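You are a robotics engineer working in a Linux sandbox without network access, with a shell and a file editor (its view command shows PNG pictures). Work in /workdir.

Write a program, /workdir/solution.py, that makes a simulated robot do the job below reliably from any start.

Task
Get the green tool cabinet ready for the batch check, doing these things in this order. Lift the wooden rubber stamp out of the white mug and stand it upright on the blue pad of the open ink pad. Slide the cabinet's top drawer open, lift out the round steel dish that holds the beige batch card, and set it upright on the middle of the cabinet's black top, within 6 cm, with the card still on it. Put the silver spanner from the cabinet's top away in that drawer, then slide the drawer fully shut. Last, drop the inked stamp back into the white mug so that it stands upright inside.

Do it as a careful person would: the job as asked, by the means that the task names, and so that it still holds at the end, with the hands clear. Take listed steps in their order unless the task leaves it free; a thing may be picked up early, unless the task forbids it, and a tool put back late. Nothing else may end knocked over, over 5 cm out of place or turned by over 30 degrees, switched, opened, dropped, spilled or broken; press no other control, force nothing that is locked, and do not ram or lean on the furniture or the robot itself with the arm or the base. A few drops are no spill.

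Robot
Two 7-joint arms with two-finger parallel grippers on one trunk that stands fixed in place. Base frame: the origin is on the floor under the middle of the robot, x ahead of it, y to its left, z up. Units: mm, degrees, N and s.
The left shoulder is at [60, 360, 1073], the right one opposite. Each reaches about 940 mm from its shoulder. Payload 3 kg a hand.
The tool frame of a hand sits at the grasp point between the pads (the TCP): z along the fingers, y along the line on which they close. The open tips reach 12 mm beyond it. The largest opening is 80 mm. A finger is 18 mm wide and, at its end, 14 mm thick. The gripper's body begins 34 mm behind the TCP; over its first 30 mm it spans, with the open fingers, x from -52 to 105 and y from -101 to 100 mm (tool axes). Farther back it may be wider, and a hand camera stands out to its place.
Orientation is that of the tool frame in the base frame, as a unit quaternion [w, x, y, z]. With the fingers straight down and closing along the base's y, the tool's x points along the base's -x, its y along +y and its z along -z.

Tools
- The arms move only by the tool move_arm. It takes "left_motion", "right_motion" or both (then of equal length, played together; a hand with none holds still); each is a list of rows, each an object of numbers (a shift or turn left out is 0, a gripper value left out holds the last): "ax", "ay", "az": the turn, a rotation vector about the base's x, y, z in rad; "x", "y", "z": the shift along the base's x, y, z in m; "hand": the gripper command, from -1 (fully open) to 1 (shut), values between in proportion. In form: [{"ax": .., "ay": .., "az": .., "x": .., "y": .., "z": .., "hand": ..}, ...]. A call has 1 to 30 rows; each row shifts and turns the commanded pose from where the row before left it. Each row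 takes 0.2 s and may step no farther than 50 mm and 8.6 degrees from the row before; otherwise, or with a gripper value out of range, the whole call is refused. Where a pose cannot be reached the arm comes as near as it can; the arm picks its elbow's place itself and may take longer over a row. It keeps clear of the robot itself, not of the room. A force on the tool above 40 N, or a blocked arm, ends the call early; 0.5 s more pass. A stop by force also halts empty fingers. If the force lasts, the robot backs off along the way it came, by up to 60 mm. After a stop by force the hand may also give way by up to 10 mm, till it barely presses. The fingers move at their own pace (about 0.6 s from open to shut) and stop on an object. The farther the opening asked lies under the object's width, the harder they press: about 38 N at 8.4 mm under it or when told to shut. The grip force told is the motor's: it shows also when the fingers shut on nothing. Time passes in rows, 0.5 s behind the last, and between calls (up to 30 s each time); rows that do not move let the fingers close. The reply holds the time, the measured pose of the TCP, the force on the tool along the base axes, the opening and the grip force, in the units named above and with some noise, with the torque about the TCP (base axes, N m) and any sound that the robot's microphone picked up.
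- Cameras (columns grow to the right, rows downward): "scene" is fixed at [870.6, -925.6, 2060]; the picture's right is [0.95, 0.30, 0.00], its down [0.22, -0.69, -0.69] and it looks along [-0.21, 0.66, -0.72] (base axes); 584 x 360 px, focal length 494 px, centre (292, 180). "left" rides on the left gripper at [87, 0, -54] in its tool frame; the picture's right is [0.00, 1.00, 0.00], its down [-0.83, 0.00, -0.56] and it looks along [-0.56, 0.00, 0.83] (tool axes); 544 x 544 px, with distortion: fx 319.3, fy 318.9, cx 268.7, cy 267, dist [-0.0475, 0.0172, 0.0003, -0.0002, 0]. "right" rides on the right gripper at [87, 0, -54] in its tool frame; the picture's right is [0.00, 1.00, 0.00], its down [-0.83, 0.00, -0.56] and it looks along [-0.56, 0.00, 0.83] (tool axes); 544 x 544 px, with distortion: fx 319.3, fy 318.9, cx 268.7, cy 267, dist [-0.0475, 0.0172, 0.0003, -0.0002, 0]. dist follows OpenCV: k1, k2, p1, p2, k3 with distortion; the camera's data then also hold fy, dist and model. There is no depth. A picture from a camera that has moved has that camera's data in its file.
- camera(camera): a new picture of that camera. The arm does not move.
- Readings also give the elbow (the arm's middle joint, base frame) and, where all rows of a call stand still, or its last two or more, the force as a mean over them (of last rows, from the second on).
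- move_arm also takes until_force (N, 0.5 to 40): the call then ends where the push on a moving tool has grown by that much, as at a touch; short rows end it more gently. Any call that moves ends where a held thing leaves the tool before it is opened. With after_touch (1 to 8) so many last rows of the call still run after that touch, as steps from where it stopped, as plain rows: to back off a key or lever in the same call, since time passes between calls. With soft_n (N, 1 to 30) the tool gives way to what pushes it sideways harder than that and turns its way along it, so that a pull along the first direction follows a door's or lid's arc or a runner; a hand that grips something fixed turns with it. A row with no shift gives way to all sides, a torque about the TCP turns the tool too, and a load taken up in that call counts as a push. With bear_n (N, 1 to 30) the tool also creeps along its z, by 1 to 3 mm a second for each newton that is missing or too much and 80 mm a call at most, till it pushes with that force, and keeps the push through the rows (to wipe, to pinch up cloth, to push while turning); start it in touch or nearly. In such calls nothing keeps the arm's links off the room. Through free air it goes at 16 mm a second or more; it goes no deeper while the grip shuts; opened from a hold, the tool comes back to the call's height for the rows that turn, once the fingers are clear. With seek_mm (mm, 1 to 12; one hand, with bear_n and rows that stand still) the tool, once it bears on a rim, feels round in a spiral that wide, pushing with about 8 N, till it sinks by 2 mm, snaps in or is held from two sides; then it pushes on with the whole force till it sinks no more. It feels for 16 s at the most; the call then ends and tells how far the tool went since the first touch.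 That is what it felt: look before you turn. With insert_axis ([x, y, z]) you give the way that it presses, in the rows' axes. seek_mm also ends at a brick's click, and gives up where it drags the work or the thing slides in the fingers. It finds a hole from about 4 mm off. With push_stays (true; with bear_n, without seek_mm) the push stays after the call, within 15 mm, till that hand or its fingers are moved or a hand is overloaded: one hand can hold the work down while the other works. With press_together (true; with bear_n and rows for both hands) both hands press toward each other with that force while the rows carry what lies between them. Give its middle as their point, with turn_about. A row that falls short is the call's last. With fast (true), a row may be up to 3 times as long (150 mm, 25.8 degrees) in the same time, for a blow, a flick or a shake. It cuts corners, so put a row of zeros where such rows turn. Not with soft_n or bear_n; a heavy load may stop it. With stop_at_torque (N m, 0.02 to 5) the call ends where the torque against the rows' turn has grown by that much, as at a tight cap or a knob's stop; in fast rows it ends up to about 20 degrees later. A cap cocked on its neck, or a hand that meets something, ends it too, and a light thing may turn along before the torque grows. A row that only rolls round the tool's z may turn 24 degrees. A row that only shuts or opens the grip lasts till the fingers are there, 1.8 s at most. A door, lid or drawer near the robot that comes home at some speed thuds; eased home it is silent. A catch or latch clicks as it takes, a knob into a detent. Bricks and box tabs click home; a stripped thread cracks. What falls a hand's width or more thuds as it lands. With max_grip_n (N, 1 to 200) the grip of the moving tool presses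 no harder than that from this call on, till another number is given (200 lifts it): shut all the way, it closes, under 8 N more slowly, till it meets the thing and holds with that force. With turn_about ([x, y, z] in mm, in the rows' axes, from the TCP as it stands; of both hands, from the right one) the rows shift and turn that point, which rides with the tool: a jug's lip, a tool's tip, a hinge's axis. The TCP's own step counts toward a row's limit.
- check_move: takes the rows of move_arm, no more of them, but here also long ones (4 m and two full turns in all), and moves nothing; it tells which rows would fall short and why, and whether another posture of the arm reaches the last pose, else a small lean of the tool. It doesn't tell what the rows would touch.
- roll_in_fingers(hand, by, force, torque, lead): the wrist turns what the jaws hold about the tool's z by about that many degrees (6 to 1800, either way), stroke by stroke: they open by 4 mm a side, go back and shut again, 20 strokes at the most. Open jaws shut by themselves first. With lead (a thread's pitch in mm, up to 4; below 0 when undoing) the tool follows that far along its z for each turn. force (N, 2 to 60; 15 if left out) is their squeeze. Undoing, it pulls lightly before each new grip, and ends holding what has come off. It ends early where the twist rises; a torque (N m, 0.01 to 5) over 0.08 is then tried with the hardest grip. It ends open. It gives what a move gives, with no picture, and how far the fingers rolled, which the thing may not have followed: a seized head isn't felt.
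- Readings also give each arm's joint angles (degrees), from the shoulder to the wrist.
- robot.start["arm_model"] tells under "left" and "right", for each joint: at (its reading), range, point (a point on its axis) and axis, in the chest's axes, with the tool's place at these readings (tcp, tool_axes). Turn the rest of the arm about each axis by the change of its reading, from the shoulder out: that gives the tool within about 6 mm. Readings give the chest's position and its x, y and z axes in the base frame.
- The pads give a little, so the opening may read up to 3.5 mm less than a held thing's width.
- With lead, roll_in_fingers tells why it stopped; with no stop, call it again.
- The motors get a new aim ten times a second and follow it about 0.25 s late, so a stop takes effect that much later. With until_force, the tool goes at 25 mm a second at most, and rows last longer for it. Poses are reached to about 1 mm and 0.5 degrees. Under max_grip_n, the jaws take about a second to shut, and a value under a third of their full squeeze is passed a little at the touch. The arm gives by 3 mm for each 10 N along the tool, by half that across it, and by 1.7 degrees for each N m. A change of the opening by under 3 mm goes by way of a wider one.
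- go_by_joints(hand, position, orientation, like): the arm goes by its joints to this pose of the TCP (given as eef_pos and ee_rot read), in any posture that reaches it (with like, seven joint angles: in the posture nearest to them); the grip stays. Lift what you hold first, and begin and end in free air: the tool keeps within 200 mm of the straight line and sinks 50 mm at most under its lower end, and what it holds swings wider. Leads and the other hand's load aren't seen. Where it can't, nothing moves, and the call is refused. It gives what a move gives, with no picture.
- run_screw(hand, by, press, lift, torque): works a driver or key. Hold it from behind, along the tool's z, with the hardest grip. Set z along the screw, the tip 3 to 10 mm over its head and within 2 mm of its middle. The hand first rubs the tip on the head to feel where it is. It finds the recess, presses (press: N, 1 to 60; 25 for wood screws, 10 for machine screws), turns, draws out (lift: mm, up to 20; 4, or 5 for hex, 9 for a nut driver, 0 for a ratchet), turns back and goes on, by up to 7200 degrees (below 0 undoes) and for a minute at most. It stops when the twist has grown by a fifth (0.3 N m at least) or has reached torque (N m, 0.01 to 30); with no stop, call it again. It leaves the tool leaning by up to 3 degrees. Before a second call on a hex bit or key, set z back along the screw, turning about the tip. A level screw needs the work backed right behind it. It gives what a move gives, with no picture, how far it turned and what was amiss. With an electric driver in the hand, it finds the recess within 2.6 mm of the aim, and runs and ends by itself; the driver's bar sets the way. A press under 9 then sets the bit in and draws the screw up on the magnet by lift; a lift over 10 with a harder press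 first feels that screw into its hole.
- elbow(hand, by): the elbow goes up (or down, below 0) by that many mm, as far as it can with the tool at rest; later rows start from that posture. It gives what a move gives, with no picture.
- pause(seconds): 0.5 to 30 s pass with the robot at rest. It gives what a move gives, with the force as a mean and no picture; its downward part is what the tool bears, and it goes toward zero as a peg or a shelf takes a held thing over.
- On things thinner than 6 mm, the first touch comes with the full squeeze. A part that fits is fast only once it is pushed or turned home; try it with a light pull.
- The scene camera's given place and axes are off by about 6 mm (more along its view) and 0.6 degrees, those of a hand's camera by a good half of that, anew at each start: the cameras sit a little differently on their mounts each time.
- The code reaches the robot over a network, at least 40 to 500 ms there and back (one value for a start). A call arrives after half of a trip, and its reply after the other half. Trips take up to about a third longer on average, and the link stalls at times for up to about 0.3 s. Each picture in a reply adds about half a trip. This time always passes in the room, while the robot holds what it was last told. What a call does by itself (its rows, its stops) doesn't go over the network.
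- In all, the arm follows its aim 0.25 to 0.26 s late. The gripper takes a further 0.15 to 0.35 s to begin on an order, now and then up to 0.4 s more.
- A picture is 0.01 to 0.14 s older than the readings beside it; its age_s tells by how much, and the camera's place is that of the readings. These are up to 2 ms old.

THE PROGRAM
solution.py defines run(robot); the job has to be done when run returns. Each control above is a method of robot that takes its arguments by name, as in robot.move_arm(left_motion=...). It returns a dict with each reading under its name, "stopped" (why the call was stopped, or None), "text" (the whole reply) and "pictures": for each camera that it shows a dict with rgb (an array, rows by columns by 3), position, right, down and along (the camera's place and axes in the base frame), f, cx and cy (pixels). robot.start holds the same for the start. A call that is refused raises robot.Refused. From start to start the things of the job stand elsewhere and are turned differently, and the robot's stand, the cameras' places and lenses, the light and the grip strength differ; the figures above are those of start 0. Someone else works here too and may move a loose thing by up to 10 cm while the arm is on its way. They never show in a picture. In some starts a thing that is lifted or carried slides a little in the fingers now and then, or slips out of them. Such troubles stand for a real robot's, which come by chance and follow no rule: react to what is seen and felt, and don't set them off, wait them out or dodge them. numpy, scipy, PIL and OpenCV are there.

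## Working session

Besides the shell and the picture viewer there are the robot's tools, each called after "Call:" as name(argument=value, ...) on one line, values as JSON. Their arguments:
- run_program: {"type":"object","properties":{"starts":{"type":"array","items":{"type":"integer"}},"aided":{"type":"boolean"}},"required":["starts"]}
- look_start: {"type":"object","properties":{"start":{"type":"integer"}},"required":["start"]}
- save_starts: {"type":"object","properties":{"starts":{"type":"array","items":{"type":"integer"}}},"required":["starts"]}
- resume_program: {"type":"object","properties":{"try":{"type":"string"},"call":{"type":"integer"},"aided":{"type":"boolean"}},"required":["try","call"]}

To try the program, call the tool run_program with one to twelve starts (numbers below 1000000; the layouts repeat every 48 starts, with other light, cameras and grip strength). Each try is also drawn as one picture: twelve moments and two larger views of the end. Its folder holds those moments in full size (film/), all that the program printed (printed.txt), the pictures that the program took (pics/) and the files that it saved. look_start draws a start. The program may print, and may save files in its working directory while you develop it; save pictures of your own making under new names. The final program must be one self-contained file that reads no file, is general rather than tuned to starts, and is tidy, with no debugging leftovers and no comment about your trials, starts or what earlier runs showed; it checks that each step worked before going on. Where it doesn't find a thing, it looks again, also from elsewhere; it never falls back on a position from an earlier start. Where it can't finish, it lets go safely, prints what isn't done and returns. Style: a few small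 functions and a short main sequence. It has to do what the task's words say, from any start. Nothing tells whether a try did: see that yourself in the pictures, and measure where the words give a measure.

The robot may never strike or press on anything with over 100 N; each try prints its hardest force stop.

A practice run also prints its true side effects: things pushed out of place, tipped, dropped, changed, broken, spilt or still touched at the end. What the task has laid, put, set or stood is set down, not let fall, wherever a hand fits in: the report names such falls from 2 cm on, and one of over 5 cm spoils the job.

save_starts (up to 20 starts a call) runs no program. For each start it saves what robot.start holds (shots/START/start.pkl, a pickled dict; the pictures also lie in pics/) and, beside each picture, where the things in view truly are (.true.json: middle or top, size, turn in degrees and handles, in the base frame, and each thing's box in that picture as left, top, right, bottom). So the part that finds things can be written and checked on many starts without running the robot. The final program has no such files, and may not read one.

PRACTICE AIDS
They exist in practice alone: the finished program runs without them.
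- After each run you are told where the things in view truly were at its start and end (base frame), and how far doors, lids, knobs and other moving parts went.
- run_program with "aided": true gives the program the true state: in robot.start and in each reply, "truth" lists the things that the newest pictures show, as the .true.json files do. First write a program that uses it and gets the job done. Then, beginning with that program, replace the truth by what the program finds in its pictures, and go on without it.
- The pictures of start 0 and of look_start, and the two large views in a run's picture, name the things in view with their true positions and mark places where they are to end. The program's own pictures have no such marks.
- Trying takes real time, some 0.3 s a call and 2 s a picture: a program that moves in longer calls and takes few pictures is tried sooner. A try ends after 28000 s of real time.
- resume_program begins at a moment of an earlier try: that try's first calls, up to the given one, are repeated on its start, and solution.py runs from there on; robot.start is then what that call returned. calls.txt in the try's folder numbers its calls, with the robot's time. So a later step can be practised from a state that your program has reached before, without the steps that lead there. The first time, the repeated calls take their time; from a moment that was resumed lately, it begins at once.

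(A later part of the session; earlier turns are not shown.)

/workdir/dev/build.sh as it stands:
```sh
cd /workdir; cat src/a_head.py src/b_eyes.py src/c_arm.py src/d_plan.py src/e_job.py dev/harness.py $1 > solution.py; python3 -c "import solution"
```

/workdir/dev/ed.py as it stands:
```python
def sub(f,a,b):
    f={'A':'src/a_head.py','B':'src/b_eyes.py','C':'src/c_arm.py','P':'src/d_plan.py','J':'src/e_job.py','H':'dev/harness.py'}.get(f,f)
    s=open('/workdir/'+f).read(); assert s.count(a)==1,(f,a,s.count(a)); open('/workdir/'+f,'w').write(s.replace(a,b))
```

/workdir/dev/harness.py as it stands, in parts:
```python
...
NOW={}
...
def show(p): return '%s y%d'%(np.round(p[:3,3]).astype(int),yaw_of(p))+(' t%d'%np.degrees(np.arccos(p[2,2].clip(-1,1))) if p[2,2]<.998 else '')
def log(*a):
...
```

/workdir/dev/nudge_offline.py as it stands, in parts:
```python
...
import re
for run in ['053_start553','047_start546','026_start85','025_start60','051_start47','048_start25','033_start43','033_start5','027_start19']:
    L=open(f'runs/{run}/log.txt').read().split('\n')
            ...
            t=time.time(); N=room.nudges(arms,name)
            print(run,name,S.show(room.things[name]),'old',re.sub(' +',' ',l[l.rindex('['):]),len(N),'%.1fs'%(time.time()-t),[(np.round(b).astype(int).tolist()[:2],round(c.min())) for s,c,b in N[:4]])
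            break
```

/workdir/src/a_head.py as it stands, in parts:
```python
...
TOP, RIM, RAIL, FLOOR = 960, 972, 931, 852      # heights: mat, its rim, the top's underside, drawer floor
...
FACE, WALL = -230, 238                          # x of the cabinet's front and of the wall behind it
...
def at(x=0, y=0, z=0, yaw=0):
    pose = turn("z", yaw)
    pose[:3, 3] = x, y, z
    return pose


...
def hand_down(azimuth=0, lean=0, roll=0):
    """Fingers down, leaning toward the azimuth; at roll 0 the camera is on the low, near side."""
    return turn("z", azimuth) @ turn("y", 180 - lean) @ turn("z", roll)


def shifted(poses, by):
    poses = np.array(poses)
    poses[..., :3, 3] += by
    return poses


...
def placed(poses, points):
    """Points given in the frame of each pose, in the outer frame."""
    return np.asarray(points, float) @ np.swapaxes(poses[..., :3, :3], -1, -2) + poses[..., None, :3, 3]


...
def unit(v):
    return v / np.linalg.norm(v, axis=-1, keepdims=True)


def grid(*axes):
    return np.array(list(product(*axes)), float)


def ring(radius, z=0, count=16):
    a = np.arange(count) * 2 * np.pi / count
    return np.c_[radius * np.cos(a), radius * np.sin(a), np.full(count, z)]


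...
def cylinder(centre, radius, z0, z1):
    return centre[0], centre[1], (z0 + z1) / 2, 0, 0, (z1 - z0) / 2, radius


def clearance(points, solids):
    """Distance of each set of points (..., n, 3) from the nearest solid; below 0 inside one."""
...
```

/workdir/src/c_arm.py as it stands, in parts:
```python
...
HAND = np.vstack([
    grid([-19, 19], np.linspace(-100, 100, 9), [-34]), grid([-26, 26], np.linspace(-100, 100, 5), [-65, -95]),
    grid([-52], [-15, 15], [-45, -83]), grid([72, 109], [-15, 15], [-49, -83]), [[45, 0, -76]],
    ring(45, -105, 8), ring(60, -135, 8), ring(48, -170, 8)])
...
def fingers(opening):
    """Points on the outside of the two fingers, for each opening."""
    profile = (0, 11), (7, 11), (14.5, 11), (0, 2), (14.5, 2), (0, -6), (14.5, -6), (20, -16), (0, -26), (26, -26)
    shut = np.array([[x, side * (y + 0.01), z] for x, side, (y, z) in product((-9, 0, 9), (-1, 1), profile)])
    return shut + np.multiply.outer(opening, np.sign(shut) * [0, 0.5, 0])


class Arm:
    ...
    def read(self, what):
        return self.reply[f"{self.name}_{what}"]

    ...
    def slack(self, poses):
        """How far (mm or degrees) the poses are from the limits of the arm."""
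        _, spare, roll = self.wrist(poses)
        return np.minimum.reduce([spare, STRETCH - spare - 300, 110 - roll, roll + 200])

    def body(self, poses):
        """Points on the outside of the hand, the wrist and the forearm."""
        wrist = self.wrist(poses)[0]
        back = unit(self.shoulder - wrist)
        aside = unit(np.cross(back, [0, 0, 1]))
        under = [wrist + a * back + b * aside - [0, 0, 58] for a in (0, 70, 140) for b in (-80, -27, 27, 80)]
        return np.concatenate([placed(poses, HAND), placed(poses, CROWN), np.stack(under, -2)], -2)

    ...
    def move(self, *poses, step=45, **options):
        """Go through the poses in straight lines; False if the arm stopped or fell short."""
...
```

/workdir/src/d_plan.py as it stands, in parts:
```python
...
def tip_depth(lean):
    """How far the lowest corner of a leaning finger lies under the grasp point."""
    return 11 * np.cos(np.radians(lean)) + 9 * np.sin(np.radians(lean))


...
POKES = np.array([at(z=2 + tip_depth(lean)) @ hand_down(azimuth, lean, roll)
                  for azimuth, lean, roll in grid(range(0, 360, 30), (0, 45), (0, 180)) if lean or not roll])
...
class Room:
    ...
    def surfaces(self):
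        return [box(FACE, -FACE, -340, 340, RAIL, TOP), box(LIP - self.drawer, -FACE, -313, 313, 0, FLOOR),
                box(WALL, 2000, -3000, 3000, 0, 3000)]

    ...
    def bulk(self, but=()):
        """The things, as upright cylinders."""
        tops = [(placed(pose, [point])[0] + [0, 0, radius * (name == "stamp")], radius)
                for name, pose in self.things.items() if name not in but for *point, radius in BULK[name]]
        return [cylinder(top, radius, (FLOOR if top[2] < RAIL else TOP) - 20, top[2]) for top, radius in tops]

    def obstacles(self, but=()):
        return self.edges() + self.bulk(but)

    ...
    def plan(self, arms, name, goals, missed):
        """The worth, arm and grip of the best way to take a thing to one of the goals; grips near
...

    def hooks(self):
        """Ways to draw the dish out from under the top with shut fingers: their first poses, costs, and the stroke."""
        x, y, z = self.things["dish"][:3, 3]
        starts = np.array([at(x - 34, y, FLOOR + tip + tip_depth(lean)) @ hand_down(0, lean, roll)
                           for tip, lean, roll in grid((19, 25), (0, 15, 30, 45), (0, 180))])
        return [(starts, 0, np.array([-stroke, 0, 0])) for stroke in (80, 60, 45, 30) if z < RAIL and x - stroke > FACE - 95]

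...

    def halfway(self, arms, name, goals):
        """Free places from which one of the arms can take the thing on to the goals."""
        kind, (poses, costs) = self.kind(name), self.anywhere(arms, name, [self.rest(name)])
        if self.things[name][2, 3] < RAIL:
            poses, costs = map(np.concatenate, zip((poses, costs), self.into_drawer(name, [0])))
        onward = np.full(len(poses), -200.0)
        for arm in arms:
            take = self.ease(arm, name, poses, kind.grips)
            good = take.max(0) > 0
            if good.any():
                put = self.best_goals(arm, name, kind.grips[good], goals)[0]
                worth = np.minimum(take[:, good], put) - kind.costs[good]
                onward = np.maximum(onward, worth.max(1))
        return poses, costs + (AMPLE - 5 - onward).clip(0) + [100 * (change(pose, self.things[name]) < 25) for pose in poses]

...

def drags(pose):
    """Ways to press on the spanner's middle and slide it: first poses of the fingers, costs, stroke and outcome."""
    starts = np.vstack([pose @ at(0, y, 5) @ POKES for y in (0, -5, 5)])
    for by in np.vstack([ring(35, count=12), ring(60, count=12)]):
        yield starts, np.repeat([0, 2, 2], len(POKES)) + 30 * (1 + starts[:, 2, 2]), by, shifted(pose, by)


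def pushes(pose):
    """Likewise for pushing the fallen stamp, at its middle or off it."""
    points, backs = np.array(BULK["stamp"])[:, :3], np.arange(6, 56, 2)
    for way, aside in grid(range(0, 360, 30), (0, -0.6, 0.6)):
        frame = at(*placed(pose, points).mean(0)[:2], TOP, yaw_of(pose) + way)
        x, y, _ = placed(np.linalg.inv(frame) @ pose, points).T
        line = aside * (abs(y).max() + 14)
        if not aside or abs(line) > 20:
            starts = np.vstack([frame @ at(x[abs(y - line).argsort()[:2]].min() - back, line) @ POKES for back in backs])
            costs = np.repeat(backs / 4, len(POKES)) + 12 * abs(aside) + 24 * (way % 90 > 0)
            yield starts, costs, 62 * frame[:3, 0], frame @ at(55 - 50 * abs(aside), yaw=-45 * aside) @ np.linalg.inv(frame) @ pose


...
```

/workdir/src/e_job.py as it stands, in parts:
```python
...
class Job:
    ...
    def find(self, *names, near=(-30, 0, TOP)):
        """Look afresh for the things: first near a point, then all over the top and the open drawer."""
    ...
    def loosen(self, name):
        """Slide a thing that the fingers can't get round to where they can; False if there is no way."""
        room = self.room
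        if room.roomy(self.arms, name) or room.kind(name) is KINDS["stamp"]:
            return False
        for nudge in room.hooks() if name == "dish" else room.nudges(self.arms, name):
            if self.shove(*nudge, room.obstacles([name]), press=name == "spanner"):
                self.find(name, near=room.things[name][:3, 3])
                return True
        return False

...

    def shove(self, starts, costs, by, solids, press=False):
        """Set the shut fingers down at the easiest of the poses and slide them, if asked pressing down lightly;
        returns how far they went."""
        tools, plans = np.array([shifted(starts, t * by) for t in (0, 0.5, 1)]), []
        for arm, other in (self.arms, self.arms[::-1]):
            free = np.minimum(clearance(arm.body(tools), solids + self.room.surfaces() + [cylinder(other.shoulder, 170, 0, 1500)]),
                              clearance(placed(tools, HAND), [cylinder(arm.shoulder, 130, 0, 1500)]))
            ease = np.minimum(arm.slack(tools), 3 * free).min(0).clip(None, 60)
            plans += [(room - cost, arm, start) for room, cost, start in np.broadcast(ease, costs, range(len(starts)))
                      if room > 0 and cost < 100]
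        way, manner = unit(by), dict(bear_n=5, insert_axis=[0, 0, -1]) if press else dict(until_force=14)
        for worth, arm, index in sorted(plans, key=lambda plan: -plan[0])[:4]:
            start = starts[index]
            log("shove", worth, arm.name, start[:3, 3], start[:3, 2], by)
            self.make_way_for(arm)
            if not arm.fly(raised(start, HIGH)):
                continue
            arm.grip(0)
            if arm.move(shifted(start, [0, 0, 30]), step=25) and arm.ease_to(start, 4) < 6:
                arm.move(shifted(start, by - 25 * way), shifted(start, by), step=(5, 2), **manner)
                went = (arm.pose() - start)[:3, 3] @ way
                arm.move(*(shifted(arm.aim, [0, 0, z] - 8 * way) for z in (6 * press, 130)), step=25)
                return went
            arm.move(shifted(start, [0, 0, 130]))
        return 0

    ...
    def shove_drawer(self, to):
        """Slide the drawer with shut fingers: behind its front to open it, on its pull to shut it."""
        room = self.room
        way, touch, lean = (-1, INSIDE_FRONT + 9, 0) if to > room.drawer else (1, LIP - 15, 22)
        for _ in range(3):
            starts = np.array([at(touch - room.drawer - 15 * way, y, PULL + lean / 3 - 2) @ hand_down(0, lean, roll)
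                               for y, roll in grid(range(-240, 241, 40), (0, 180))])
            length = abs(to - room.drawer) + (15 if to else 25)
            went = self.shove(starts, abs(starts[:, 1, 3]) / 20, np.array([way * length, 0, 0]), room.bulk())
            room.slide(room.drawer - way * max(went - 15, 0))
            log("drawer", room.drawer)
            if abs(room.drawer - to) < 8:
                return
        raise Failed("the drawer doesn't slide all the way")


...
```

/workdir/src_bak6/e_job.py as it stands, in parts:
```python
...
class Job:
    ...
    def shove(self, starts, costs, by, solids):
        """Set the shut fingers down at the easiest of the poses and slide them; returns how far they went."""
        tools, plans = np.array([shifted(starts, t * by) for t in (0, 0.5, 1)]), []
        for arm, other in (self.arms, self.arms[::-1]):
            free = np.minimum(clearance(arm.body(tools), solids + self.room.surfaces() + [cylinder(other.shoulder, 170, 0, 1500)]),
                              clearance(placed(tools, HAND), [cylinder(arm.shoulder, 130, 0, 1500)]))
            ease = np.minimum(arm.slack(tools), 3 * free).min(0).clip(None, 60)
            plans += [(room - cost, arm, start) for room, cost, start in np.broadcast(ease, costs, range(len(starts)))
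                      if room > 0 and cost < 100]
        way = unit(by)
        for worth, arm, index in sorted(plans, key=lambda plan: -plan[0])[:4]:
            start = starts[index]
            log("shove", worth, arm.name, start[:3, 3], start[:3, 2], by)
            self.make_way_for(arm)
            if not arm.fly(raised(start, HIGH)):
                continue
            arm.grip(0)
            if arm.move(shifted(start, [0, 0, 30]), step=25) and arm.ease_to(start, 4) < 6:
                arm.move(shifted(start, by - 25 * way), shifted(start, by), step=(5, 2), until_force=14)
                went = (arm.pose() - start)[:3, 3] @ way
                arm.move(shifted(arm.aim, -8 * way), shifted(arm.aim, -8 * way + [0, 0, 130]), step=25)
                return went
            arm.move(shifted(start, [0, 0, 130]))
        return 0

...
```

Call:
resume_program(try="056_start25", call=73, aided=true)

```text
start 25: the program ran to its end; ended at 169 s after 18 calls; force stops 0; side effects: dish is still touched; picture: runs/059_start25/film.png
truly, at the start (base frame, mm): rubber stamp middle [720.0, -300.0, 1003.0], turned 0.0 degrees; ink pad top [890.0, 102.0, 974.0], turned 73.0 degrees; top tool cabinet drawer middle [719.0, -100.0, 872.0], slid to 0.0 (shut 0.0, open 375.0); tool cabinet top top [818.0, -100.0, 960.0], turned -90.0 degrees; spanner middle [616.0, -170.0, 964.0], turned -83.0 degrees; enamel mug middle [735.0, -300.0, 1000.0], turned 0.0 degrees
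truly, at the end (base frame, mm): rubber stamp middle [890.0, 100.0, 1013.0], turned 72.0 degrees; ink pad top [890.0, 102.0, 974.0], turned 73.0 degrees; top tool cabinet drawer middle [353.0, -100.0, 872.0], slid to 366.0 (shut 0.0, open 375.0); steel parts dish middle [375.0, -204.0, 902.0], turned -115.0 degrees; tool cabinet top top [818.0, -100.0, 960.0], turned -90.0 degrees; spanner middle [616.0, -170.0, 964.0], turned -83.0 degrees; enamel mug middle [735.0, -300.0, 1000.0], turned 0.0 degrees; batch card middle [376.0, -204.0, 899.0], turned -115.0 degrees; second tool cabinet drawer middle [719.0, -100.0, 779.0], slid to 0.0 (shut 0.0, open 375.0); third tool cabinet drawer middle [719.0, -100.0, 685.0], slid to 0.0 (shut 0.0, open 375.0)
truly, parts that move: top tool cabinet drawer slides from 0 (shut) to 375 (open) mm: 0 at the start, 0 to 366.1 on the way, 366 at the end; second tool cabinet drawer slides from 0 (shut) to 375 (open) mm: 0 at the start, 0 to 0 on the way, 0 at the end; third tool cabinet drawer slides from 0 (shut) to 375 (open) mm: 0 at the start, 0 to 0 on the way, 0 at the end; fourth tool cabinet drawer slides from 0 (shut) to 375 (open) mm: 0 at the start, 0 to 0 on the way, 0 at the end
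157.9 2.4 22.3 [-0.9, 0.9, -4.1] [-0.08, -0.09, -0.01] [([375.0, -204.0, 902.0], 3)]
159.3 2.4 23.1 [-0.8, -0.5, -3.1] [-0.05, -0.13, -0.01] [([375.0, -204.0, 902.0], 3)]
160.6 2.4 22.9 [-0.2, -0.1, -2.3] [-0.06, -0.15, -0.04] [([375.0, -204.0, 902.0], 3)]
161.9 2.4 23.4 [-0.4, -0.5, -2.8] [-0.06, -0.1, 0.01] [([375.0, -204.0, 902.0], 3)]
163.2 2.4 23.4 [0.0, -0.2, -3.4] [-0.04, -0.15, -0.01] [([375.0, -204.0, 902.0], 3)]
164.6 2.4 23.2 [-0.6, -0.2, -3.4] [-0.06, -0.12, -0.02] [([375.0, -204.0, 902.0], 3)]
165.9 2.4 23.2 [0.1, -0.4, -3.3] [-0.05, -0.17, -0.03] [([375.0, -204.0, 902.0], 3)]
167.3 2.4 22.7 [0.1, -0.3, -2.3] [-0.07, -0.16, -0.02] [([375.0, -204.0, 902.0], 3)]
```

```bash
cd /workdir; python3 - <<'E'
import sys; sys.path.insert(0,'dev')
from ed import sub
s=open('src/d_plan.py').read()
i=s.index('    def hooks(self):'); j=s.index('    def halfway(self')
new='''    def shoves(self, arms, starts, costs, by, solids):
        """The easiest few ways to slide shut fingers from one of the poses: their worth, arm, first pose and stroke."""
        tools, plans = np.array([shifted(starts, t * by) for t in (0, 0.5, 1)]), []
        for arm, other in (arms, arms[::-1]):
            free = np.minimum(clearance(arm.body(tools), solids + self.surfaces() + [cylinder(other.shoulder, 170, 0, 1500)]),
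                              clearance(placed(tools, HAND), [cylinder(arm.shoulder, 130, 0, 1500)]))
            ease = np.minimum(arm.slack(tools), 3 * free).min(0).clip(None, 60)
            plans += [(worth, arm, start, by) for worth, start in zip((ease - costs)[ease > 0], starts[ease > 0])]
        return sorted(plans, key=lambda plan: -plan[0])[:4]

    def hooks(self, arms):
        """Shoves that draw the dish out from under the top, the longest first."""
        x, y, z = self.things["dish"][:3, 3]
        starts = np.array([at(x - 34, y, FLOOR + tip + tip_depth(lean)) @ hand_down(0, lean, roll)
                           for tip, lean, roll in grid((19, 25), (0, 15, 30, 45), (0, 180))])
        return [self.shoves(arms, starts, 0, np.array([-stroke, 0, 0]), self.obstacles(["dish"]))
                for stroke in (80, 60, 45, 30) if z < RAIL and x - stroke > FACE - 95]

    def nudges(self, arms, name):
        """Shoves that drag the spanner or push the fallen stamp; those that leave it handiest come first."""
        pose, kind, others, nudges = self.things[name], self.kind(name), self.obstacles([name]), []
        for starts, costs, by, after in drags(pose) if name == "spanner" else pushes(pose):
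            path = clearance(np.linspace(placed(pose, kind.outline), placed(after, kind.outline), 9), others)
            if path[-1] < 2 or path.min() < min(path[0], 2) - 1:
                continue
            tips = placed(starts, fingers(0))
            room = np.minimum.reduce([clearance(tips, others if name == "spanner" else self.obstacles())]
                                     + [clearance(tips + t * by, others) for t in (0.25, 0.5, 0.75)])
            shoves = self.shoves(arms, starts[room > -1], (costs + 4 * (4 - room).clip(0))[room > -1], by, others)
            ease = max(self.ease(arm, name, after[None], kind.grips).max() for arm in arms)
            if shoves and (ease > -100 or min(unit(pose[:3, 3] - arm.shoulder) @ unit(by) for arm in arms) < -0.5):
                nudges.append((min(ease, 15) + shoves[0][0] / 3, shoves))
        return [shoves for _, shoves in sorted(nudges, key=lambda nudge: -nudge[0])]

'''
s=s[:i]+new+s[j:]
i=s.index('def drags(pose):'); j=s.index('def pushes(pose):')
s=s[:i]+'''def drags(pose):
    """Ways to press on the spanner's middle and slide it: first poses of the fingers, costs, stroke and outcome."""
    upright_pokes = POKES[POKES[:, 2, 2] < -0.99]
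    pokes = np.vstack([POKES, at(y=-5) @ upright_pokes, at(y=5) @ upright_pokes])
    costs = 0.4 * abs(pokes[:, 1, 3]) + 10 * abs(pokes[:, 0, 2]) + 25 * abs(pokes[:, 1, 2])
    for by in np.vstack([ring(35, count=12), ring(60, count=12)]):
        yield pose @ at(z=5) @ pokes, costs, by, shifted(pose, by)


'''+s[j:]
open('src/d_plan.py','w').write(s)
s=open('src/e_job.py').read()
i=s.index('    def shove(self'); j=s.index('            log("shove"')
s=s[:i]+'''    def shove(self, shoves, press=False):
        """Carry out the first of the shoves that the fingers get down to, if asked pressing lightly on the way;
        returns how far they went."""
        manner = dict(bear_n=5, insert_axis=[0, 0, -1]) if press else {}
        for worth, arm, start, by in shoves:
'''+s[j:]
open('src/e_job.py','w').write(s)
sub('J','''                arm.move(shifted(start, by - 25 * way), shifted(start, by), step=(5, 2), **manner)''','''                way = unit(by)
                arm.move(shifted(start, by - 25 * way), shifted(start, by), step=(5, 2), until_force=14, **manner)''')
sub('J','''        for nudge in room.hooks() if name == "dish" else room.nudges(self.arms, name):
            if self.shove(*nudge, room.obstacles([name]), press=name == "spanner"):''','''        for shoves in room.hooks(self.arms) if name == "dish" else room.nudges(self.arms, name):
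            if self.shove(shoves, press=name == "spanner"):''')
sub('J','''went = self.shove(starts, abs(starts[:, 1, 3]) / 20, np.array([way * length, 0, 0]), room.bulk())''','''went = self.shove(room.shoves(self.arms, starts, abs(starts[:, 1, 3]) / 20, np.array([way * length, 0, 0]), room.bulk()))''')
sub('J','for worth, arm, start, by in shoves:','for _, arm, start, by in shoves:')
sub('J','log("shove", worth,','log("shove", _,')
sub('dev/nudge_offline.py',"[(np.round(b).astype(int).tolist()[:2],round(c.min())) for s,c,b in N[:4]]","[(np.round(p[0][3]).astype(int).tolist()[:2],round(p[0][0]),np.round(p[0][2][:2,2],1).tolist()) for p in N[:3]]")
sub('dev/nudge_offline.py',"['053_start553',","['056_start85','056_start37','053_start553',")
E
sh dev/build.sh && python dev/nudge_offline.py; sed -n '/def shove(self/,/def widest/p' src/e_job.py
```

```text
056_start85 spanner [-103  -98  960] y-177 old [ 52. -30. 0.] 6 0.2s [([-18, -30], 29, [0.6, -0.3]), ([52, -30], -14, [0.0, -0.7]), ([30, -18], -9, [0.0, -0.7])]
056_start37 spanner [-103  -98  960] y-176 old [-17.5 -30.3 0. ] 6 0.2s [([-18, -30], 34, [0.6, -0.3]), ([52, -30], -14, [0.0, -0.7]), ([30, -18], -8, [0.0, -0.7])]
053_start553 spanner [-202  -68  960] y-83 old [-61.6 -7.2 0. ] 10 0.2s [([30, 17], 60, [0.0, 0.0]), ([18, 30], 60, [0.0, 0.0]), ([52, 30], 60, [0.0, 0.0])]
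047_start546 spanner [-200  -29  960] y89 old [62. -0.3 0. ] 14 0.3s [([35, 0], 60, [-0.0, 0.0]), ([30, 17], 60, [0.0, 0.0]), ([18, 30], 60, [-0.0, -0.0])]
026_start85 spanner [-103  -99  960] y-177 old [-3.1 61.9 0. ] 6 0.2s [([-18, -30], 34, [0.6, -0.3]), ([35, 0], 21, [0.0, -0.0]), ([60, 0], 13, [0.0, -0.0])]
025_start60 spanner [-199  -41  960] y-82 old [61.5 7.8 0. ] 10 0.2s [([35, 0], 60, [0.0, -0.0]), ([30, 17], 60, [0.0, -0.0]), ([18, 30], 60, [0.0, -0.0])]
051_start47 stamp [-29 -75 976] y16 t89 old [-59.4 -17.7 0. ] 3 0.4s [([60, -14], 3, [-0.0, -0.0]), ([-59, -18], 2, [0.0, -0.0]), ([45, -43], 8, [-0.0, -0.0])]
048_start25 stamp [-209 -197  976] y58 t89 old [ 29.3 -54.6 0. ] 2 0.2s [([29, -55], -7, [0.7, -0.0]), ([-2, -62], -24, [0.7, -0.0])]
033_start43 stamp [ 68 181 976] y65 t89 old [-50.8 -35.6 0. ] 9 2.2s [([-26, -56], -12, [0.6, -0.3]), ([-5, 62], -37, [0.6, -0.3]), ([5, -62], -38, [0.6, -0.3])]
033_start5 stamp [  45 -313  995] y-160 t108 old [-61. 11. 0.] 1 0.6s [([-61, 11], -45, [0.5, 0.5])]
027_start19 stamp [ 107 -107  976] y82 t89 old [-57.2 -23.9 0. ] 11 2.2s [([-8, -61], -5, [0.6, -0.4]), ([24, -57], -31, [0.6, -0.4]), ([-38, -49], -24, [0.6, -0.4])]
    def shove(self, shoves, press=False):
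        """Carry out the first of the shoves that the fingers get down to, if asked pressing lightly on the way;
        returns how far they went."""
        manner = dict(bear_n=5, insert_axis=[0, 0, -1]) if press else {}
        for _, arm, start, by in shoves:
            log("shove", _, arm.name, start[:3, 3], start[:3, 2], by)
            self.make_way_for(arm)
            if not arm.fly(raised(start, HIGH)):
                continue
            arm.grip(0)
            if arm.move(shifted(start, [0, 0, 30]), step=25) and arm.ease_to(start, 4) < 6:
                way = unit(by)
                arm.move(shifted(start, by - 25 * way), shifted(start, by), step=(5, 2), until_force=14, **manner)
                went = (arm.pose() - start)[:3, 3] @ way
                arm.move(*(shifted(arm.aim, [0, 0, z] - 8 * way) for z in (6 * press, 130)), step=25)
                return went
            arm.move(shifted(start, [0, 0, 130]))
        return 0

    def widest(self):
```

```bash
cd /workdir && cat > dev/drag.py <<'E'

def drag_test(job):
    room=job.room
    print(room.shoves(job.arms,np.zeros((0,4,4)),np.zeros(0),np.array([1.,0,0]),room.obstacles()))
    for by,azimuth,lean in (([35,0,0],0,0),([-60,0,0],0,0),([35,0,0],60,45)):
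        job.find('spanner',near=room.things['spanner'][:3,3]); sp=room.things['spanner']
        log('plan true',show(np.linalg.inv(job.eyes.cabinet)@NOW['truth']['spanner'][0]))
        starts=np.array([at(*sp[:3,3])@at(z=7+tip_depth(lean))@hand_down(azimuth,lean,r) for r in (0,180)])
        job.shove(room.shoves(job.arms,starts,np.zeros(2),np.array(by,float),room.bulk(['spanner'])),press=True)
    job.find('spanner',near=room.things['spanner'][:3,3]); log('plan true',show(np.linalg.inv(job.eyes.cabinet)@NOW['truth']['spanner'][0]))
E
sh dev/build.sh "dev/drag.py dev/resume.py" && echo ok
```

```text
ok
```

Call:
resume_program(try="052_start553", call=129, aided=true)

```text
start 553: the program ran to its end; ended at 356 s after 24 calls; force stops 0; side effects: none; picture: runs/060_start553/film.png
truly, at the start (base frame, mm): rubber stamp middle [720.0, -300.0, 1003.0], turned 0.0 degrees; ink pad top [890.0, 102.0, 974.0], turned 73.0 degrees; top tool cabinet drawer middle [719.0, -100.0, 872.0], slid to 0.0 (shut 0.0, open 375.0); tool cabinet top top [818.0, -100.0, 960.0], turned -90.0 degrees; spanner middle [616.0, -170.0, 964.0], turned -83.0 degrees; enamel mug middle [735.0, -300.0, 1000.0], turned 0.0 degrees
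truly, at the end (base frame, mm): rubber stamp middle [889.0, 101.0, 1013.0], turned 73.0 degrees; ink pad top [890.0, 102.0, 974.0], turned 73.0 degrees; top tool cabinet drawer middle [353.0, -100.0, 872.0], slid to 366.4 (shut 0.0, open 375.0); steel parts dish middle [817.0, -107.0, 977.0], turned 120.0 degrees; tool cabinet top top [818.0, -100.0, 960.0], turned -90.0 degrees; spanner middle [608.0, -171.0, 964.0], turned -88.0 degrees; top tool cabinet drawer inside top [443.0, -100.0, 852.0], turned -90.0 degrees; enamel mug middle [735.0, -300.0, 1000.0], turned 0.0 degrees
truly, parts that move: top tool cabinet drawer slides from 0 (shut) to 375 (open) mm: 0 at the start, 0 to 366.4 on the way, 366.4 at the end; second tool cabinet drawer slides from 0 (shut) to 375 (open) mm: 0 at the start, 0 to 0 on the way, 0 at the end; third tool cabinet drawer slides from 0 (shut) to 375 (open) mm: 0 at the start, 0 to 0 on the way, 0 at the end; fourth tool cabinet drawer slides from 0 (shut) to 375 (open) mm: 0 at the start, 0 to 0 on the way, 0 at the end
[]
```

```bash
cd /workdir && grep -v "see \|go_b\|camera" runs/060_start553/log.txt | cut -c1-240
```

```text
plan true [-212  -65  960] y-88
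shove 50.507097244262695 right [-209.5  -69.4  978. ] [ 0.  0. -1.] [35.  0.  0.]
#5 314.9 R move 1  [-210.   -69.1 1220. ] F [0 0 0] w 0.0 q [28  4 -9 92  0 84 18]
#6 317.5 R move 9  [-209.1  -68.6 1008.5] F [0 0 0] w 0.0 q [ 26   9  -8 116   2  54  18]
#7 320.5 R move 10 4 [-209.8  -70.1  978.5] F [1 1 2] w 0.0 q [ 26  11  -8 118   2  50  17]
#8 324.5 R move 16 14 [-175.8  -70.5  978.4] F [-1  0  5] w 0.0 q [ 25  17  -8 111   3  53  15]
#9 326.6 R move 6  [-185.   -70.6 1110.5] F [1 0 0] w 0.0 q [ 25   8  -8 102   1  70  17]
      off [-2.5 -1.2  2.5] lean 0
#10 328.0 R move 3  [-184.6  -73.  1219.9] F [0 0 0] w 0.0 q [24  8 -7 86  1 86 17]
      off [-2.1 -3.6 -0.1] lean 0
plan true [-180  -66  960] y-90
shove 60.0 right [-178.6  -69.5  978. ] [ 0.  0. -1.] [-60.   0.   0.]
#14 334.9 R move 1  [-178.3  -69.8 1220.2] F [0 1 0] w 0.0 q [17  9  1 84  0 86 18]
#15 337.5 R move 9  [-180.3  -70.  1007.6] F [ 0 -1  1] w 0.0 q [ 12  14   6 110  -2  56  19]
#16 340.4 R move 10 4 [-176.9  -70.3  978.2] F [ 0 -1  2] w 0.0 q [ 12  16   6 111  -2  53  19]
#17 343.8 R move 21 14 [-214.6  -69.5  978.2] F [2 0 1] w 0.0 q [ 12  10   7 120  -2  49  20] stopped in row 13 (right hand): touch
#18 345.8 R move 6  [-208.1  -69.7 1107.5] F [0 0 0] w 0.0 q [ 12   4   7 108  -1  67  19]
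#19 347.3 R move 3  [-206.3  -70.  1223.2] F [1 0 0] w 0.0 q [12  4  7 92  0 84 19]
plan true [-212  -65  960] y-88
plan true [-212  -65  960] y-88
cpu 4.421794139
```

```bash
cd /workdir && sh dev/build.sh
```

```text
(no output)
```

Call:
run_program(starts=[85,37,73,29,47,10,30], aided=true)

```text
start 85: the program ran to its end; ended at 448 s after 205 calls; force stops 0; side effects: none; picture: runs/061_start85/film.png
truly, at the start (base frame, mm): rubber stamp middle [719.0, -350.0, 1003.0], turned 0.0 degrees; ink pad top [838.0, 129.0, 974.0], turned 175.0 degrees; top tool cabinet drawer middle [719.0, -150.0, 872.0], slid to 0.0 (shut 0.0, open 375.0); tool cabinet top top [818.0, -150.0, 960.0], turned -90.0 degrees; spanner middle [714.0, -249.0, 964.0], turned -177.0 degrees; enamel mug middle [734.0, -350.0, 1000.0], turned 0.0 degrees
truly, at the end (base frame, mm): rubber stamp middle [718.0, -348.0, 1003.0], turned 2.0 degrees; ink pad top [838.0, 129.0, 974.0], turned 175.0 degrees; top tool cabinet drawer middle [719.0, -150.0, 872.0], slid to -0.0 (shut 0.0, open 375.0); steel parts dish middle [819.0, -148.0, 977.0], turned -177.0 degrees; tool cabinet top top [818.0, -150.0, 960.0], turned -90.0 degrees; enamel mug middle [733.0, -346.0, 1000.0], turned 3.0 degrees
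truly, parts that move: top tool cabinet drawer slides from 0 (shut) to 375 (open) mm: 0 at the start, 0 to 362 on the way, -0 at the end; second tool cabinet drawer slides from 0 (shut) to 375 (open) mm: 0 at the start, 0 to 0 on the way, 0 at the end; third tool cabinet drawer slides from 0 (shut) to 375 (open) mm: 0 at the start, 0 to 0 on the way, 0 at the end; fourth tool cabinet drawer slides from 0 (shut) to 375 (open) mm: 0 at the start, 0 to 0 on the way, 0 at the end

start 37: the program ran to its end; ended at 436 s after 203 calls; force stops 0; side effects: none; picture: runs/061_start37/film.png
truly, at the start (base frame, mm): rubber stamp middle [719.0, -350.0, 1003.0], turned 0.0 degrees; ink pad top [838.0, 129.0, 974.0], turned 175.0 degrees; top tool cabinet drawer middle [719.0, -150.0, 872.0], slid to 0.0 (shut 0.0, open 375.0); tool cabinet top top [818.0, -150.0, 960.0], turned -90.0 degrees; spanner middle [714.0, -249.0, 964.0], turned -177.0 degrees; enamel mug middle [734.0, -350.0, 1000.0], turned 0.0 degrees
truly, at the end (base frame, mm): rubber stamp middle [719.0, -351.0, 1003.0], turned 0.0 degrees; ink pad top [839.0, 129.0, 974.0], turned 175.0 degrees; top tool cabinet drawer middle [719.0, -150.0, 872.0], slid to -0.0 (shut 0.0, open 375.0); steel parts dish middle [817.0, -147.0, 977.0], turned -179.0 degrees; tool cabinet top top [818.0, -150.0, 960.0], turned -90.0 degrees; enamel mug middle [734.0, -350.0, 1000.0], turned 0.0 degrees
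truly, parts that move: top tool cabinet drawer slides from 0 (shut) to 375 (open) mm: 0 at the start, 0 to 363.4 on the way, -0 at the end; second tool cabinet drawer slides from 0 (shut) to 375 (open) mm: 0 at the start, 0 to 0 on the way, 0 at the end; third tool cabinet drawer slides from 0 (shut) to 375 (open) mm: 0 at the start, 0 to 0 on the way, 0 at the end; fourth tool cabinet drawer slides from 0 (shut) to 375 (open) mm: 0 at the start, 0 to 0 on the way, 0 at the end

start 73: the program ran to its end; ended at 436 s after 204 calls; force stops 0; side effects: none; picture: runs/061_start73/film.png
truly, at the start (base frame, mm): rubber stamp middle [720.0, -300.0, 1003.0], turned 0.0 degrees; ink pad top [890.0, 102.0, 974.0], turned 73.0 degrees; top tool cabinet drawer middle [719.0, -100.0, 872.0], slid to 0.0 (shut 0.0, open 375.0); tool cabinet top top [818.0, -100.0, 960.0], turned -90.0 degrees; spanner middle [616.0, -170.0, 964.0], turned -83.0 degrees; enamel mug middle [735.0, -300.0, 1000.0], turned 0.0 degrees
truly, at the end (base frame, mm): rubber stamp middle [720.0, -298.0, 1003.0], turned 180.0 degrees; ink pad top [889.0, 102.0, 974.0], turned 73.0 degrees; top tool cabinet drawer middle [719.0, -100.0, 872.0], slid to -0.0 (shut 0.0, open 375.0); steel parts dish middle [815.0, -103.0, 977.0], turned 120.0 degrees; tool cabinet top top [818.0, -100.0, 960.0], turned -90.0 degrees; enamel mug middle [735.0, -299.0, 1000.0], turned 0.0 degrees
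truly, parts that move: top tool cabinet drawer slides from 0 (shut) to 375 (open) mm: 0 at the start, 0 to 363.5 on the way, -0 at the end; second tool cabinet drawer slides from 0 (shut) to 375 (open) mm: 0 at the start, 0 to 0 on the way, 0 at the end; third tool cabinet drawer slides from 0 (shut) to 375 (open) mm: 0 at the start, 0 to 0 on the way, 0 at the end; fourth tool cabinet drawer slides from 0 (shut) to 375 (open) mm: 0 at the start, 0 to 0 on the way, 0 at the end

start 29: the program ran to its end; ended at 270 s after 136 calls; force stops 0; side effects: none; picture: runs/061_start29/film.png
truly, at the start (base frame, mm): rubber stamp middle [686.0, 375.0, 1003.0], turned 45.0 degrees; ink pad top [624.0, 750.0, 974.0], turned 74.0 degrees; top tool cabinet drawer middle [544.0, 473.0, 872.0], slid to 0.0 (shut 0.0, open 375.0); tool cabinet top top [614.0, 543.0, 960.0], turned -45.0 degrees; spanner middle [550.0, 365.0, 964.0], turned 115.0 degrees; enamel mug middle [697.0, 385.0, 1000.0], turned 45.0 degrees
truly, at the end (base frame, mm): rubber stamp middle [683.0, 375.0, 1003.0], turned 43.0 degrees; ink pad top [623.0, 749.0, 974.0], turned 74.0 degrees; top tool cabinet drawer middle [544.0, 473.0, 872.0], slid to -0.0 (shut 0.0, open 375.0); steel parts dish middle [615.0, 545.0, 977.0], turned 44.0 degrees; tool cabinet top top [614.0, 543.0, 960.0], turned -45.0 degrees; enamel mug middle [696.0, 385.0, 1000.0], turned 45.0 degrees; batch card middle [615.0, 545.0, 974.0], turned 44.0 degrees; ink pad middle [589.0, 759.0, 968.0], turned 74.0 degrees
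truly, parts that move: top tool cabinet drawer slides from 0 (shut) to 375 (open) mm: 0 at the start, 0 to 179 on the way, -0 at the end; second tool cabinet drawer slides from 0 (shut) to 375 (open) mm: 0 at the start, 0 to 0 on the way, 0 at the end; third tool cabinet drawer slides from 0 (shut) to 375 (open) mm: 0 at the start, 0 to 0 on the way, 0 at the end; fourth tool cabinet drawer slides from 0 (shut) to 375 (open) mm: 0 at the start, 0 to 0 on the way, 0 at the end

start 47: the program ran to its end; ended at 296 s after 137 calls; force stops 0; side effects: none; picture: runs/061_start47/film.png
truly, at the start (base frame, mm): rubber stamp middle [733.0, 450.0, 1003.0], turned 45.0 degrees; ink pad top [454.0, 728.0, 974.0], turned -113.0 degrees; top tool cabinet drawer middle [544.0, 544.0, 872.0], slid to 0.0 (shut 0.0, open 375.0); tool cabinet top top [614.0, 614.0, 960.0], turned -45.0 degrees; spanner middle [557.0, 456.0, 964.0], turned -2.0 degrees; enamel mug middle [743.0, 460.0, 1000.0], turned 45.0 degrees; ink pad middle [487.0, 714.0, 968.0], turned -113.0 degrees
truly, at the end (base frame, mm): rubber stamp middle [732.0, 450.0, 1003.0], turned 45.0 degrees; ink pad top [454.0, 727.0, 974.0], turned -113.0 degrees; top tool cabinet drawer middle [544.0, 544.0, 872.0], slid to -0.0 (shut 0.0, open 375.0); steel parts dish middle [612.0, 612.0, 977.0], turned -32.0 degrees; tool cabinet top top [614.0, 614.0, 960.0], turned -45.0 degrees; enamel mug middle [743.0, 460.0, 1000.0], turned 45.0 degrees; batch card middle [612.0, 612.0, 974.0], turned -32.0 degrees; ink pad middle [487.0, 713.0, 968.0], turned -113.0 degrees; green sole unit middle [423.0, -635.0, 921.0], turned 135.0 degrees
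truly, parts that move: top tool cabinet drawer slides from 0 (shut) to 375 (open) mm: 0 at the start, 0 to 215 on the way, -0 at the end; second tool cabinet drawer slides from 0 (shut) to 375 (open) mm: 0 at the start, 0 to 0 on the way, 0 at the end; third tool cabinet drawer slides from 0 (shut) to 375 (open) mm: 0 at the start, 0 to 0 on the way, 0 at the end; fourth tool cabinet drawer slides from 0 (shut) to 375 (open) mm: 0 at the start, 0 to 0 on the way, 0 at the end

start 10: the program ran to its end; ended at 356 s after 159 calls; force stops 0; side effects: none; picture: runs/061_start10/film.png
truly, at the start (base frame, mm): rubber stamp middle [717.0, 414.0, 1003.0], turned 45.0 degrees; ink pad top [433.0, 681.0, 974.0], turned -144.0 degrees; top tool cabinet drawer middle [579.0, 509.0, 872.0], slid to 0.0 (shut 0.0, open 375.0); tool cabinet top top [649.0, 578.0, 960.0], turned -45.0 degrees; spanner middle [529.0, 438.0, 964.0], turned 134.0 degrees; enamel mug middle [728.0, 425.0, 1000.0], turned 45.0 degrees; ink pad middle [454.0, 652.0, 968.0], turned -144.0 degrees
truly, at the end (base frame, mm): rubber stamp middle [718.0, 409.0, 1003.0], turned 45.0 degrees; ink pad top [433.0, 681.0, 974.0], turned -144.0 degrees; top tool cabinet drawer middle [579.0, 509.0, 872.0], slid to -0.0 (shut 0.0, open 375.0); steel parts dish middle [648.0, 577.0, 977.0], turned -133.0 degrees; tool cabinet top top [649.0, 578.0, 960.0], turned -45.0 degrees; enamel mug middle [728.0, 423.0, 1000.0], turned 46.0 degrees; ink pad middle [454.0, 652.0, 968.0], turned -144.0 degrees; batch card middle [648.0, 577.0, 974.0], turned -133.0 degrees; green sole unit middle [458.0, -670.0, 921.0], turned 135.0 degrees
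truly, parts that move: top tool cabinet drawer slides from 0 (shut) to 375 (open) mm: 0 at the start, 0 to 215.9 on the way, -0 at the end; second tool cabinet drawer slides from 0 (shut) to 375 (open) mm: 0 at the start, 0 to 0 on the way, 0 at the end; third tool cabinet drawer slides from 0 (shut) to 375 (open) mm: 0 at the start, 0 to 0 on the way, 0 at the end; fourth tool cabinet drawer slides from 0 (shut) to 375 (open) mm: 0 at the start, 0 to 0 on the way, 0 at the end

start 30: the program ran to its end; ended at 258 s after 126 calls; force stops 0; side effects: none; picture: runs/061_start30/film.png
truly, at the start (base frame, mm): rubber stamp middle [692.0, 439.0, 1003.0], turned 45.0 degrees; ink pad top [588.0, 854.0, 974.0], turned -164.0 degrees; top tool cabinet drawer middle [579.0, 508.0, 872.0], slid to 0.0 (shut 0.0, open 375.0); tool cabinet top top [649.0, 578.0, 960.0], turned -45.0 degrees; spanner middle [521.0, 464.0, 964.0], turned -46.0 degrees; enamel mug middle [703.0, 450.0, 1000.0], turned 45.0 degrees
truly, at the end (base frame, mm): rubber stamp middle [690.0, 437.0, 1003.0], turned 49.0 degrees; ink pad top [588.0, 855.0, 974.0], turned -164.0 degrees; top tool cabinet drawer middle [579.0, 508.0, 872.0], slid to -0.0 (shut 0.0, open 375.0); steel parts dish middle [651.0, 576.0, 977.0], turned 82.0 degrees; tool cabinet top top [649.0, 578.0, 960.0], turned -45.0 degrees; enamel mug middle [703.0, 449.0, 1000.0], turned 45.0 degrees; batch card middle [651.0, 576.0, 974.0], turned 82.0 degrees; green sole unit middle [458.0, -670.0, 921.0], turned 135.0 degrees
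truly, parts that move: top tool cabinet drawer slides from 0 (shut) to 375 (open) mm: 0 at the start, 0 to 218 on the way, -0 at the end; second tool cabinet drawer slides from 0 (shut) to 375 (open) mm: 0 at the start, 0 to 0 on the way, 0 at the end; third tool cabinet drawer slides from 0 (shut) to 375 (open) mm: 0 at the start, 0 to 0 on the way, 0 at the end; fourth tool cabinet drawer slides from 0 (shut) to 375 (open) mm: 0 at the start, 0 to 0 on the way, 0 at the end
```

```bash
cd /workdir && for d in runs/061_*; do echo == $d; grep -E "^plan (relay )?(spanner|dish)|^shove|leant|left the tool|passed its" $d/log.txt | sed -E 's/ +/ /g; s/q \[[^]]*\]//; s/(\.[0-9])[0-9]+/\1/' | cut -c1-130; done
```

```text
== runs/061_start10
shove 56.0 right [-359.2 -80. 914. ] [ 0. 0. -1.] [-58.3 0. 0. ]
plan dish 1.1 left True False
plan relay dish 9.0 right False
plan dish 27.7 left True False
plan spanner 11.4 left True False
#99 223.4 L move 26 3 [-302.6 -80.1 940. ] F [ 0 0 -1] w 0.0  heard: thud stopped in row 9 (left hand): the held thing left the to
plan spanner 10.4 right True False
shove 52.0 right [-506.6 -160. 921.3] [ 0.4 0. -0.9] [239.6 0. 0. ]
== runs/061_start29
plan dish -inf None True None
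shove 6.2 right [-248.5 -67.2 885. ] [ 0.5 0. -0.9] [-60 0 0]
#49 96.2 L go_b 0 [-444.8 -67.2 1370. ] F [ 0 -1 1] w 50.0  the left upper arm leant on something, up to 9 N
plan dish -4.9 left True False
shove 24.6 right [-290.2 -68.5 888. ] [ 0. 0. -1.] [-60 0 0]
#60 125.7 L go_b 0 [-485.6 -68.5 1369.6] F [ 0 -1 0] w 50.0  the left upper arm leant on something, up to 6 N
plan dish 16.8 left True False
plan spanner -46.7 left True False
shove 58.0 right [-460.1 -40. 921.3] [ 0.4 0. -0.9] [193.1 0. 0. ]
== runs/061_start30
shove 56.0 right [-357.5 -80. 914. ] [ 0. 0. -1.] [-61.4 0. 0. ]
plan dish 5.2 left True False
shove 18.5 left [-287.6 -193.8 891. ] [ 0.5 0. -0.9] [-60 0 0]
plan dish 24.1 left True False
plan spanner 13.1 left True False
shove 52.0 right [-508.6 -160. 921.3] [ 0.4 0. -0.9] [241.6 0. 0. ]
== runs/061_start37
shove 46.4 left [-354.2 0. 914. ] [ 0. 0. -1.] [-211.8 0. 0. ]
plan dish 30.8 right True False
plan spanner -inf None True None
shove 33.6 right [-103.2 -98.8 981.1] [ 0.6 -0.3 -0.7] [-17.5 -30.3 0. ]
plan spanner -2.2 right True False
shove 33.6 right [-120.9 -127.7 981.1] [ 0.6 -0.3 -0.7] [ 0. 35. 0.]
plan spanner -10.8 right True False
shove 41.3 right [-121.4 -90. 978. ] [ 0. -0. -1.] [35. 0. 0.]
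plan spanner -43.6 right True False
shove 39.6 right [-91. -91. 978.] [ 0. -0. -1.] [-35. 0. 0.]
plan spanner -7.2 right True False
shove 33.6 right [-123.9 -95.9 981.1] [ 0.6 -0.3 -0.7] [ -0. -35. 0.]
plan spanner -0.7 right True False
shove 40.8 left [-654.9 80. 921.3] [ 0.4 0. -0.9] [387.9 0. 0. ]
== runs/061_start47
shove 54.0 right [-355.8 -120. 914. ] [ 0. 0. -1.] [-61.4 0. 0. ]
plan dish -354.0 right True False
plan relay dish -41.5 right False
plan dish 27.7 left True False
plan spanner 10.2 left True False
shove 49.3 right [-506.4 -200. 921.3] [ 0.4 0. -0.9] [239.4 0. 0. ]
== runs/061_start73
#20 37.9 R move 23 3 [ -87.7 58.7 1085.7] F [ 0 1 -1] w 0.0  stopped in row 9 (right hand): the held thing left the tool; the comm
shove 46.4 left [-354.2 0. 914. ] [ 0. 0. -1.] [-211.8 0. 0. ]
plan dish 30.8 right True False
plan spanner -32.4 left True False
shove 60.0 right [-202.3 -71. 978. ] [ 0. 0. -1.] [17.5 30.3 0. ]
plan spanner 20.6 right True False
plan spanner 30.3 right True False
shove 32.8 left [-655.6 40. 921.3] [ 0.4 0. -0.9] [388.6 0. 0. ]
== runs/061_start85
shove 54.4 left [-356.9 0. 914. ] [ 0. 0. -1.] [-209.1 0. 0. ]
plan dish 30.8 right True False
plan spanner -inf None True None
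shove 30.3 right [-103.2 -98.1 981.1] [ 0.6 -0.3 -0.7] [-17.5 -30.3 0. ]
plan spanner -9.3 right True False
shove 33.6 right [-118.6 -122.9 981.1] [ 0.6 -0.3 -0.7] [ 0. 35. 0.]
plan spanner -inf None True None
shove 20.8 right [-118.4 -91.8 981.1] [-0.2 -0.7 -0.7] [ 17.5 -30.3 0. ]
plan spanner -8.8 right True False
shove 17.3 right [-102.9 -117.2 981.1] [ 0.1 -0.7 -0.7] [ 30.3 -17.5 0. ]
plan spanner -4.1 right True False
shove -14.1 right [ -77.6 -132.9 981.1] [ 0.1 -0.7 -0.7] [30.3 17.5 0. ]
plan spanner 9.2 right True False
shove 43.4 left [-655.5 80. 921.3] [ 0.4 0. -0.9] [388.5 0. 0. ]
```

```bash
cd /workdir && python3 - <<'E'
import sys; sys.path.insert(0,'dev')
from ed import sub
s=open('src/d_plan.py').read()
i=s.index('def drags(pose):'); j=s.index('def pushes(pose):')
s=s[:i]+'''def drags(pose):
    """Ways to press on the spanner and slide it, or swing it round by one end: first poses of the fingers, their
    costs, the stroke and the outcome."""
    plumb = POKES[POKES[:, 2, 2] < -0.99]
    pokes = np.vstack([POKES, at(y=-5) @ plumb, at(y=5) @ plumb])
    costs = 0.4 * abs(pokes[:, 1, 3]) + 10 * abs(pokes[:, 0, 2]) + 25 * abs(pokes[:, 1, 2])
    for along, (x, y, _) in product((0, -48, 48), np.vstack([ring(35, count=12), ring(65, count=12)])):
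        swing = np.sign(along) * np.degrees(np.arctan2(y, 125 + np.sign(along) * x))
        yield (pose @ at(along, 0, 5) @ pokes, costs + abs(along) / 6, pose[:3, :3] @ [x, y, 0],
               pose @ at(along + x, y, 0, swing) @ at(-along))


'''+s[j:]
open('src/d_plan.py','w').write(s)
sub('P','nudges.append((min(ease, 15) + shoves[0][0] / 3, shoves))','nudges.append((ease + shoves[0][0] / 4, shoves))')
sub('dev/nudge_offline.py',"np.round(p[0][2][:2,2],1).tolist())","np.round(p[0][2][:2,3]).tolist(),np.round(p[0][2][:2,2],1).tolist())")
sub('dev/nudge_offline.py',"['056_start85',","['061_start37','061_start85','056_start85',")
E
sh dev/build.sh && python dev/nudge_offline.py | sed 's/ old \[[^]]*\]//'
```

```text
061_start37 spanner [-103  -99  960] y-177 23 0.6s [([-2, 35], 50, [-151.0, -96.0], [0.0, -0.0]), ([-19, 29], 50, [-151.0, -96.0], [0.0, -0.0]), ([30, 58], 50, [-151.0, -96.0], [0.0, -0.0])]
061_start85 spanner [-103  -98  960] y-177 23 0.6s [([-2, 35], 50, [-151.0, -95.0], [0.0, -0.0]), ([-19, 29], 50, [-151.0, -95.0], [0.0, -0.0]), ([30, 58], 50, [-151.0, -95.0], [0.0, -0.0])]
056_start85 spanner [-103  -98  960] y-177 24 0.7s [([-2, 35], 50, [-151.0, -96.0], [0.0, -0.0]), ([-19, 29], 50, [-151.0, -96.0], [0.0, -0.0]), ([30, 58], 50, [-151.0, -96.0], [0.0, -0.0])]
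056_start37 spanner [-103  -98  960] y-176 23 0.6s [([-2, 35], 50, [-151.0, -96.0], [0.0, -0.0]), ([-19, 29], 50, [-151.0, -96.0], [0.0, -0.0]), ([29, 58], 50, [-151.0, -96.0], [0.0, -0.0])]
053_start553 spanner [-202  -68  960] y-83 22 0.5s [([28, 21], 60, [-202.0, -68.0], [0.0, 0.0]), ([26, 60], 60, [-202.0, -68.0], [0.0, 0.0]), ([21, -28], 59, [-202.0, -68.0], [0.0, -0.0])]
047_start546 spanner [-200  -29  960] y89 32 0.8s [([17, -30], 60, [-200.0, -29.0], [-0.0, 0.0]), ([30, -18], 60, [-200.0, -29.0], [-0.0, 0.0]), ([35, 0], 60, [-200.0, -29.0], [-0.0, 0.0])]
026_start85 spanner [-103  -99  960] y-177 23 0.6s [([-2, 35], 52, [-151.0, -101.0], [0.0, -0.0]), ([-19, 29], 52, [-151.0, -101.0], [0.0, -0.0]), ([30, 58], 52, [-151.0, -101.0], [0.0, -0.0])]
025_start60 spanner [-199  -41  960] y-82 25 0.6s [([21, -28], 60, [-199.0, -41.0], [0.0, -0.0]), ([32, -14], 60, [-199.0, -41.0], [0.0, -0.0]), ([35, 4], 60, [-199.0, -41.0], [0.0, -0.0])]
051_start47 stamp [-29 -75 976] y16 t89 3 0.5s [([60, -14], 3, [-98.0, -84.0], [-0.0, -0.0]), ([-59, -18], 2, [30.0, -87.0], [0.0, -0.0]), ([45, -43], 8, [-77.0, -49.0], [-0.0, -0.0])]
048_start25 stamp [-209 -197  976] y58 t89 2 0.2s [([29, -55], -7, [-214.0, -158.0], [0.7, -0.0]), ([-2, -62], -24, [-209.0, -154.0], [0.7, -0.0])]
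033_start43 stamp [ 68 181 976] y65 t89 9 2.2s [([-5, 62], -37, [98.0, 116.0], [0.6, -0.3]), ([-26, -56], -12, [90.0, 230.0], [0.6, -0.3]), ([5, -62], -38, [62.0, 226.0], [0.6, -0.3])]
033_start5 stamp [  45 -313  995] y-160 t108 1 0.6s [([-61, 11], -45, [125.0, -314.0], [0.5, 0.5])]
027_start19 stamp [ 107 -107  976] y82 t89 11 2.1s [([-38, -49], -49, [185.0, -87.0], [0.6, -0.4]), ([-8, -61], -5, [168.0, -70.0], [0.6, -0.4]), ([57, 24], -42, [80.0, -108.0], [0.7, 0.3])]
```

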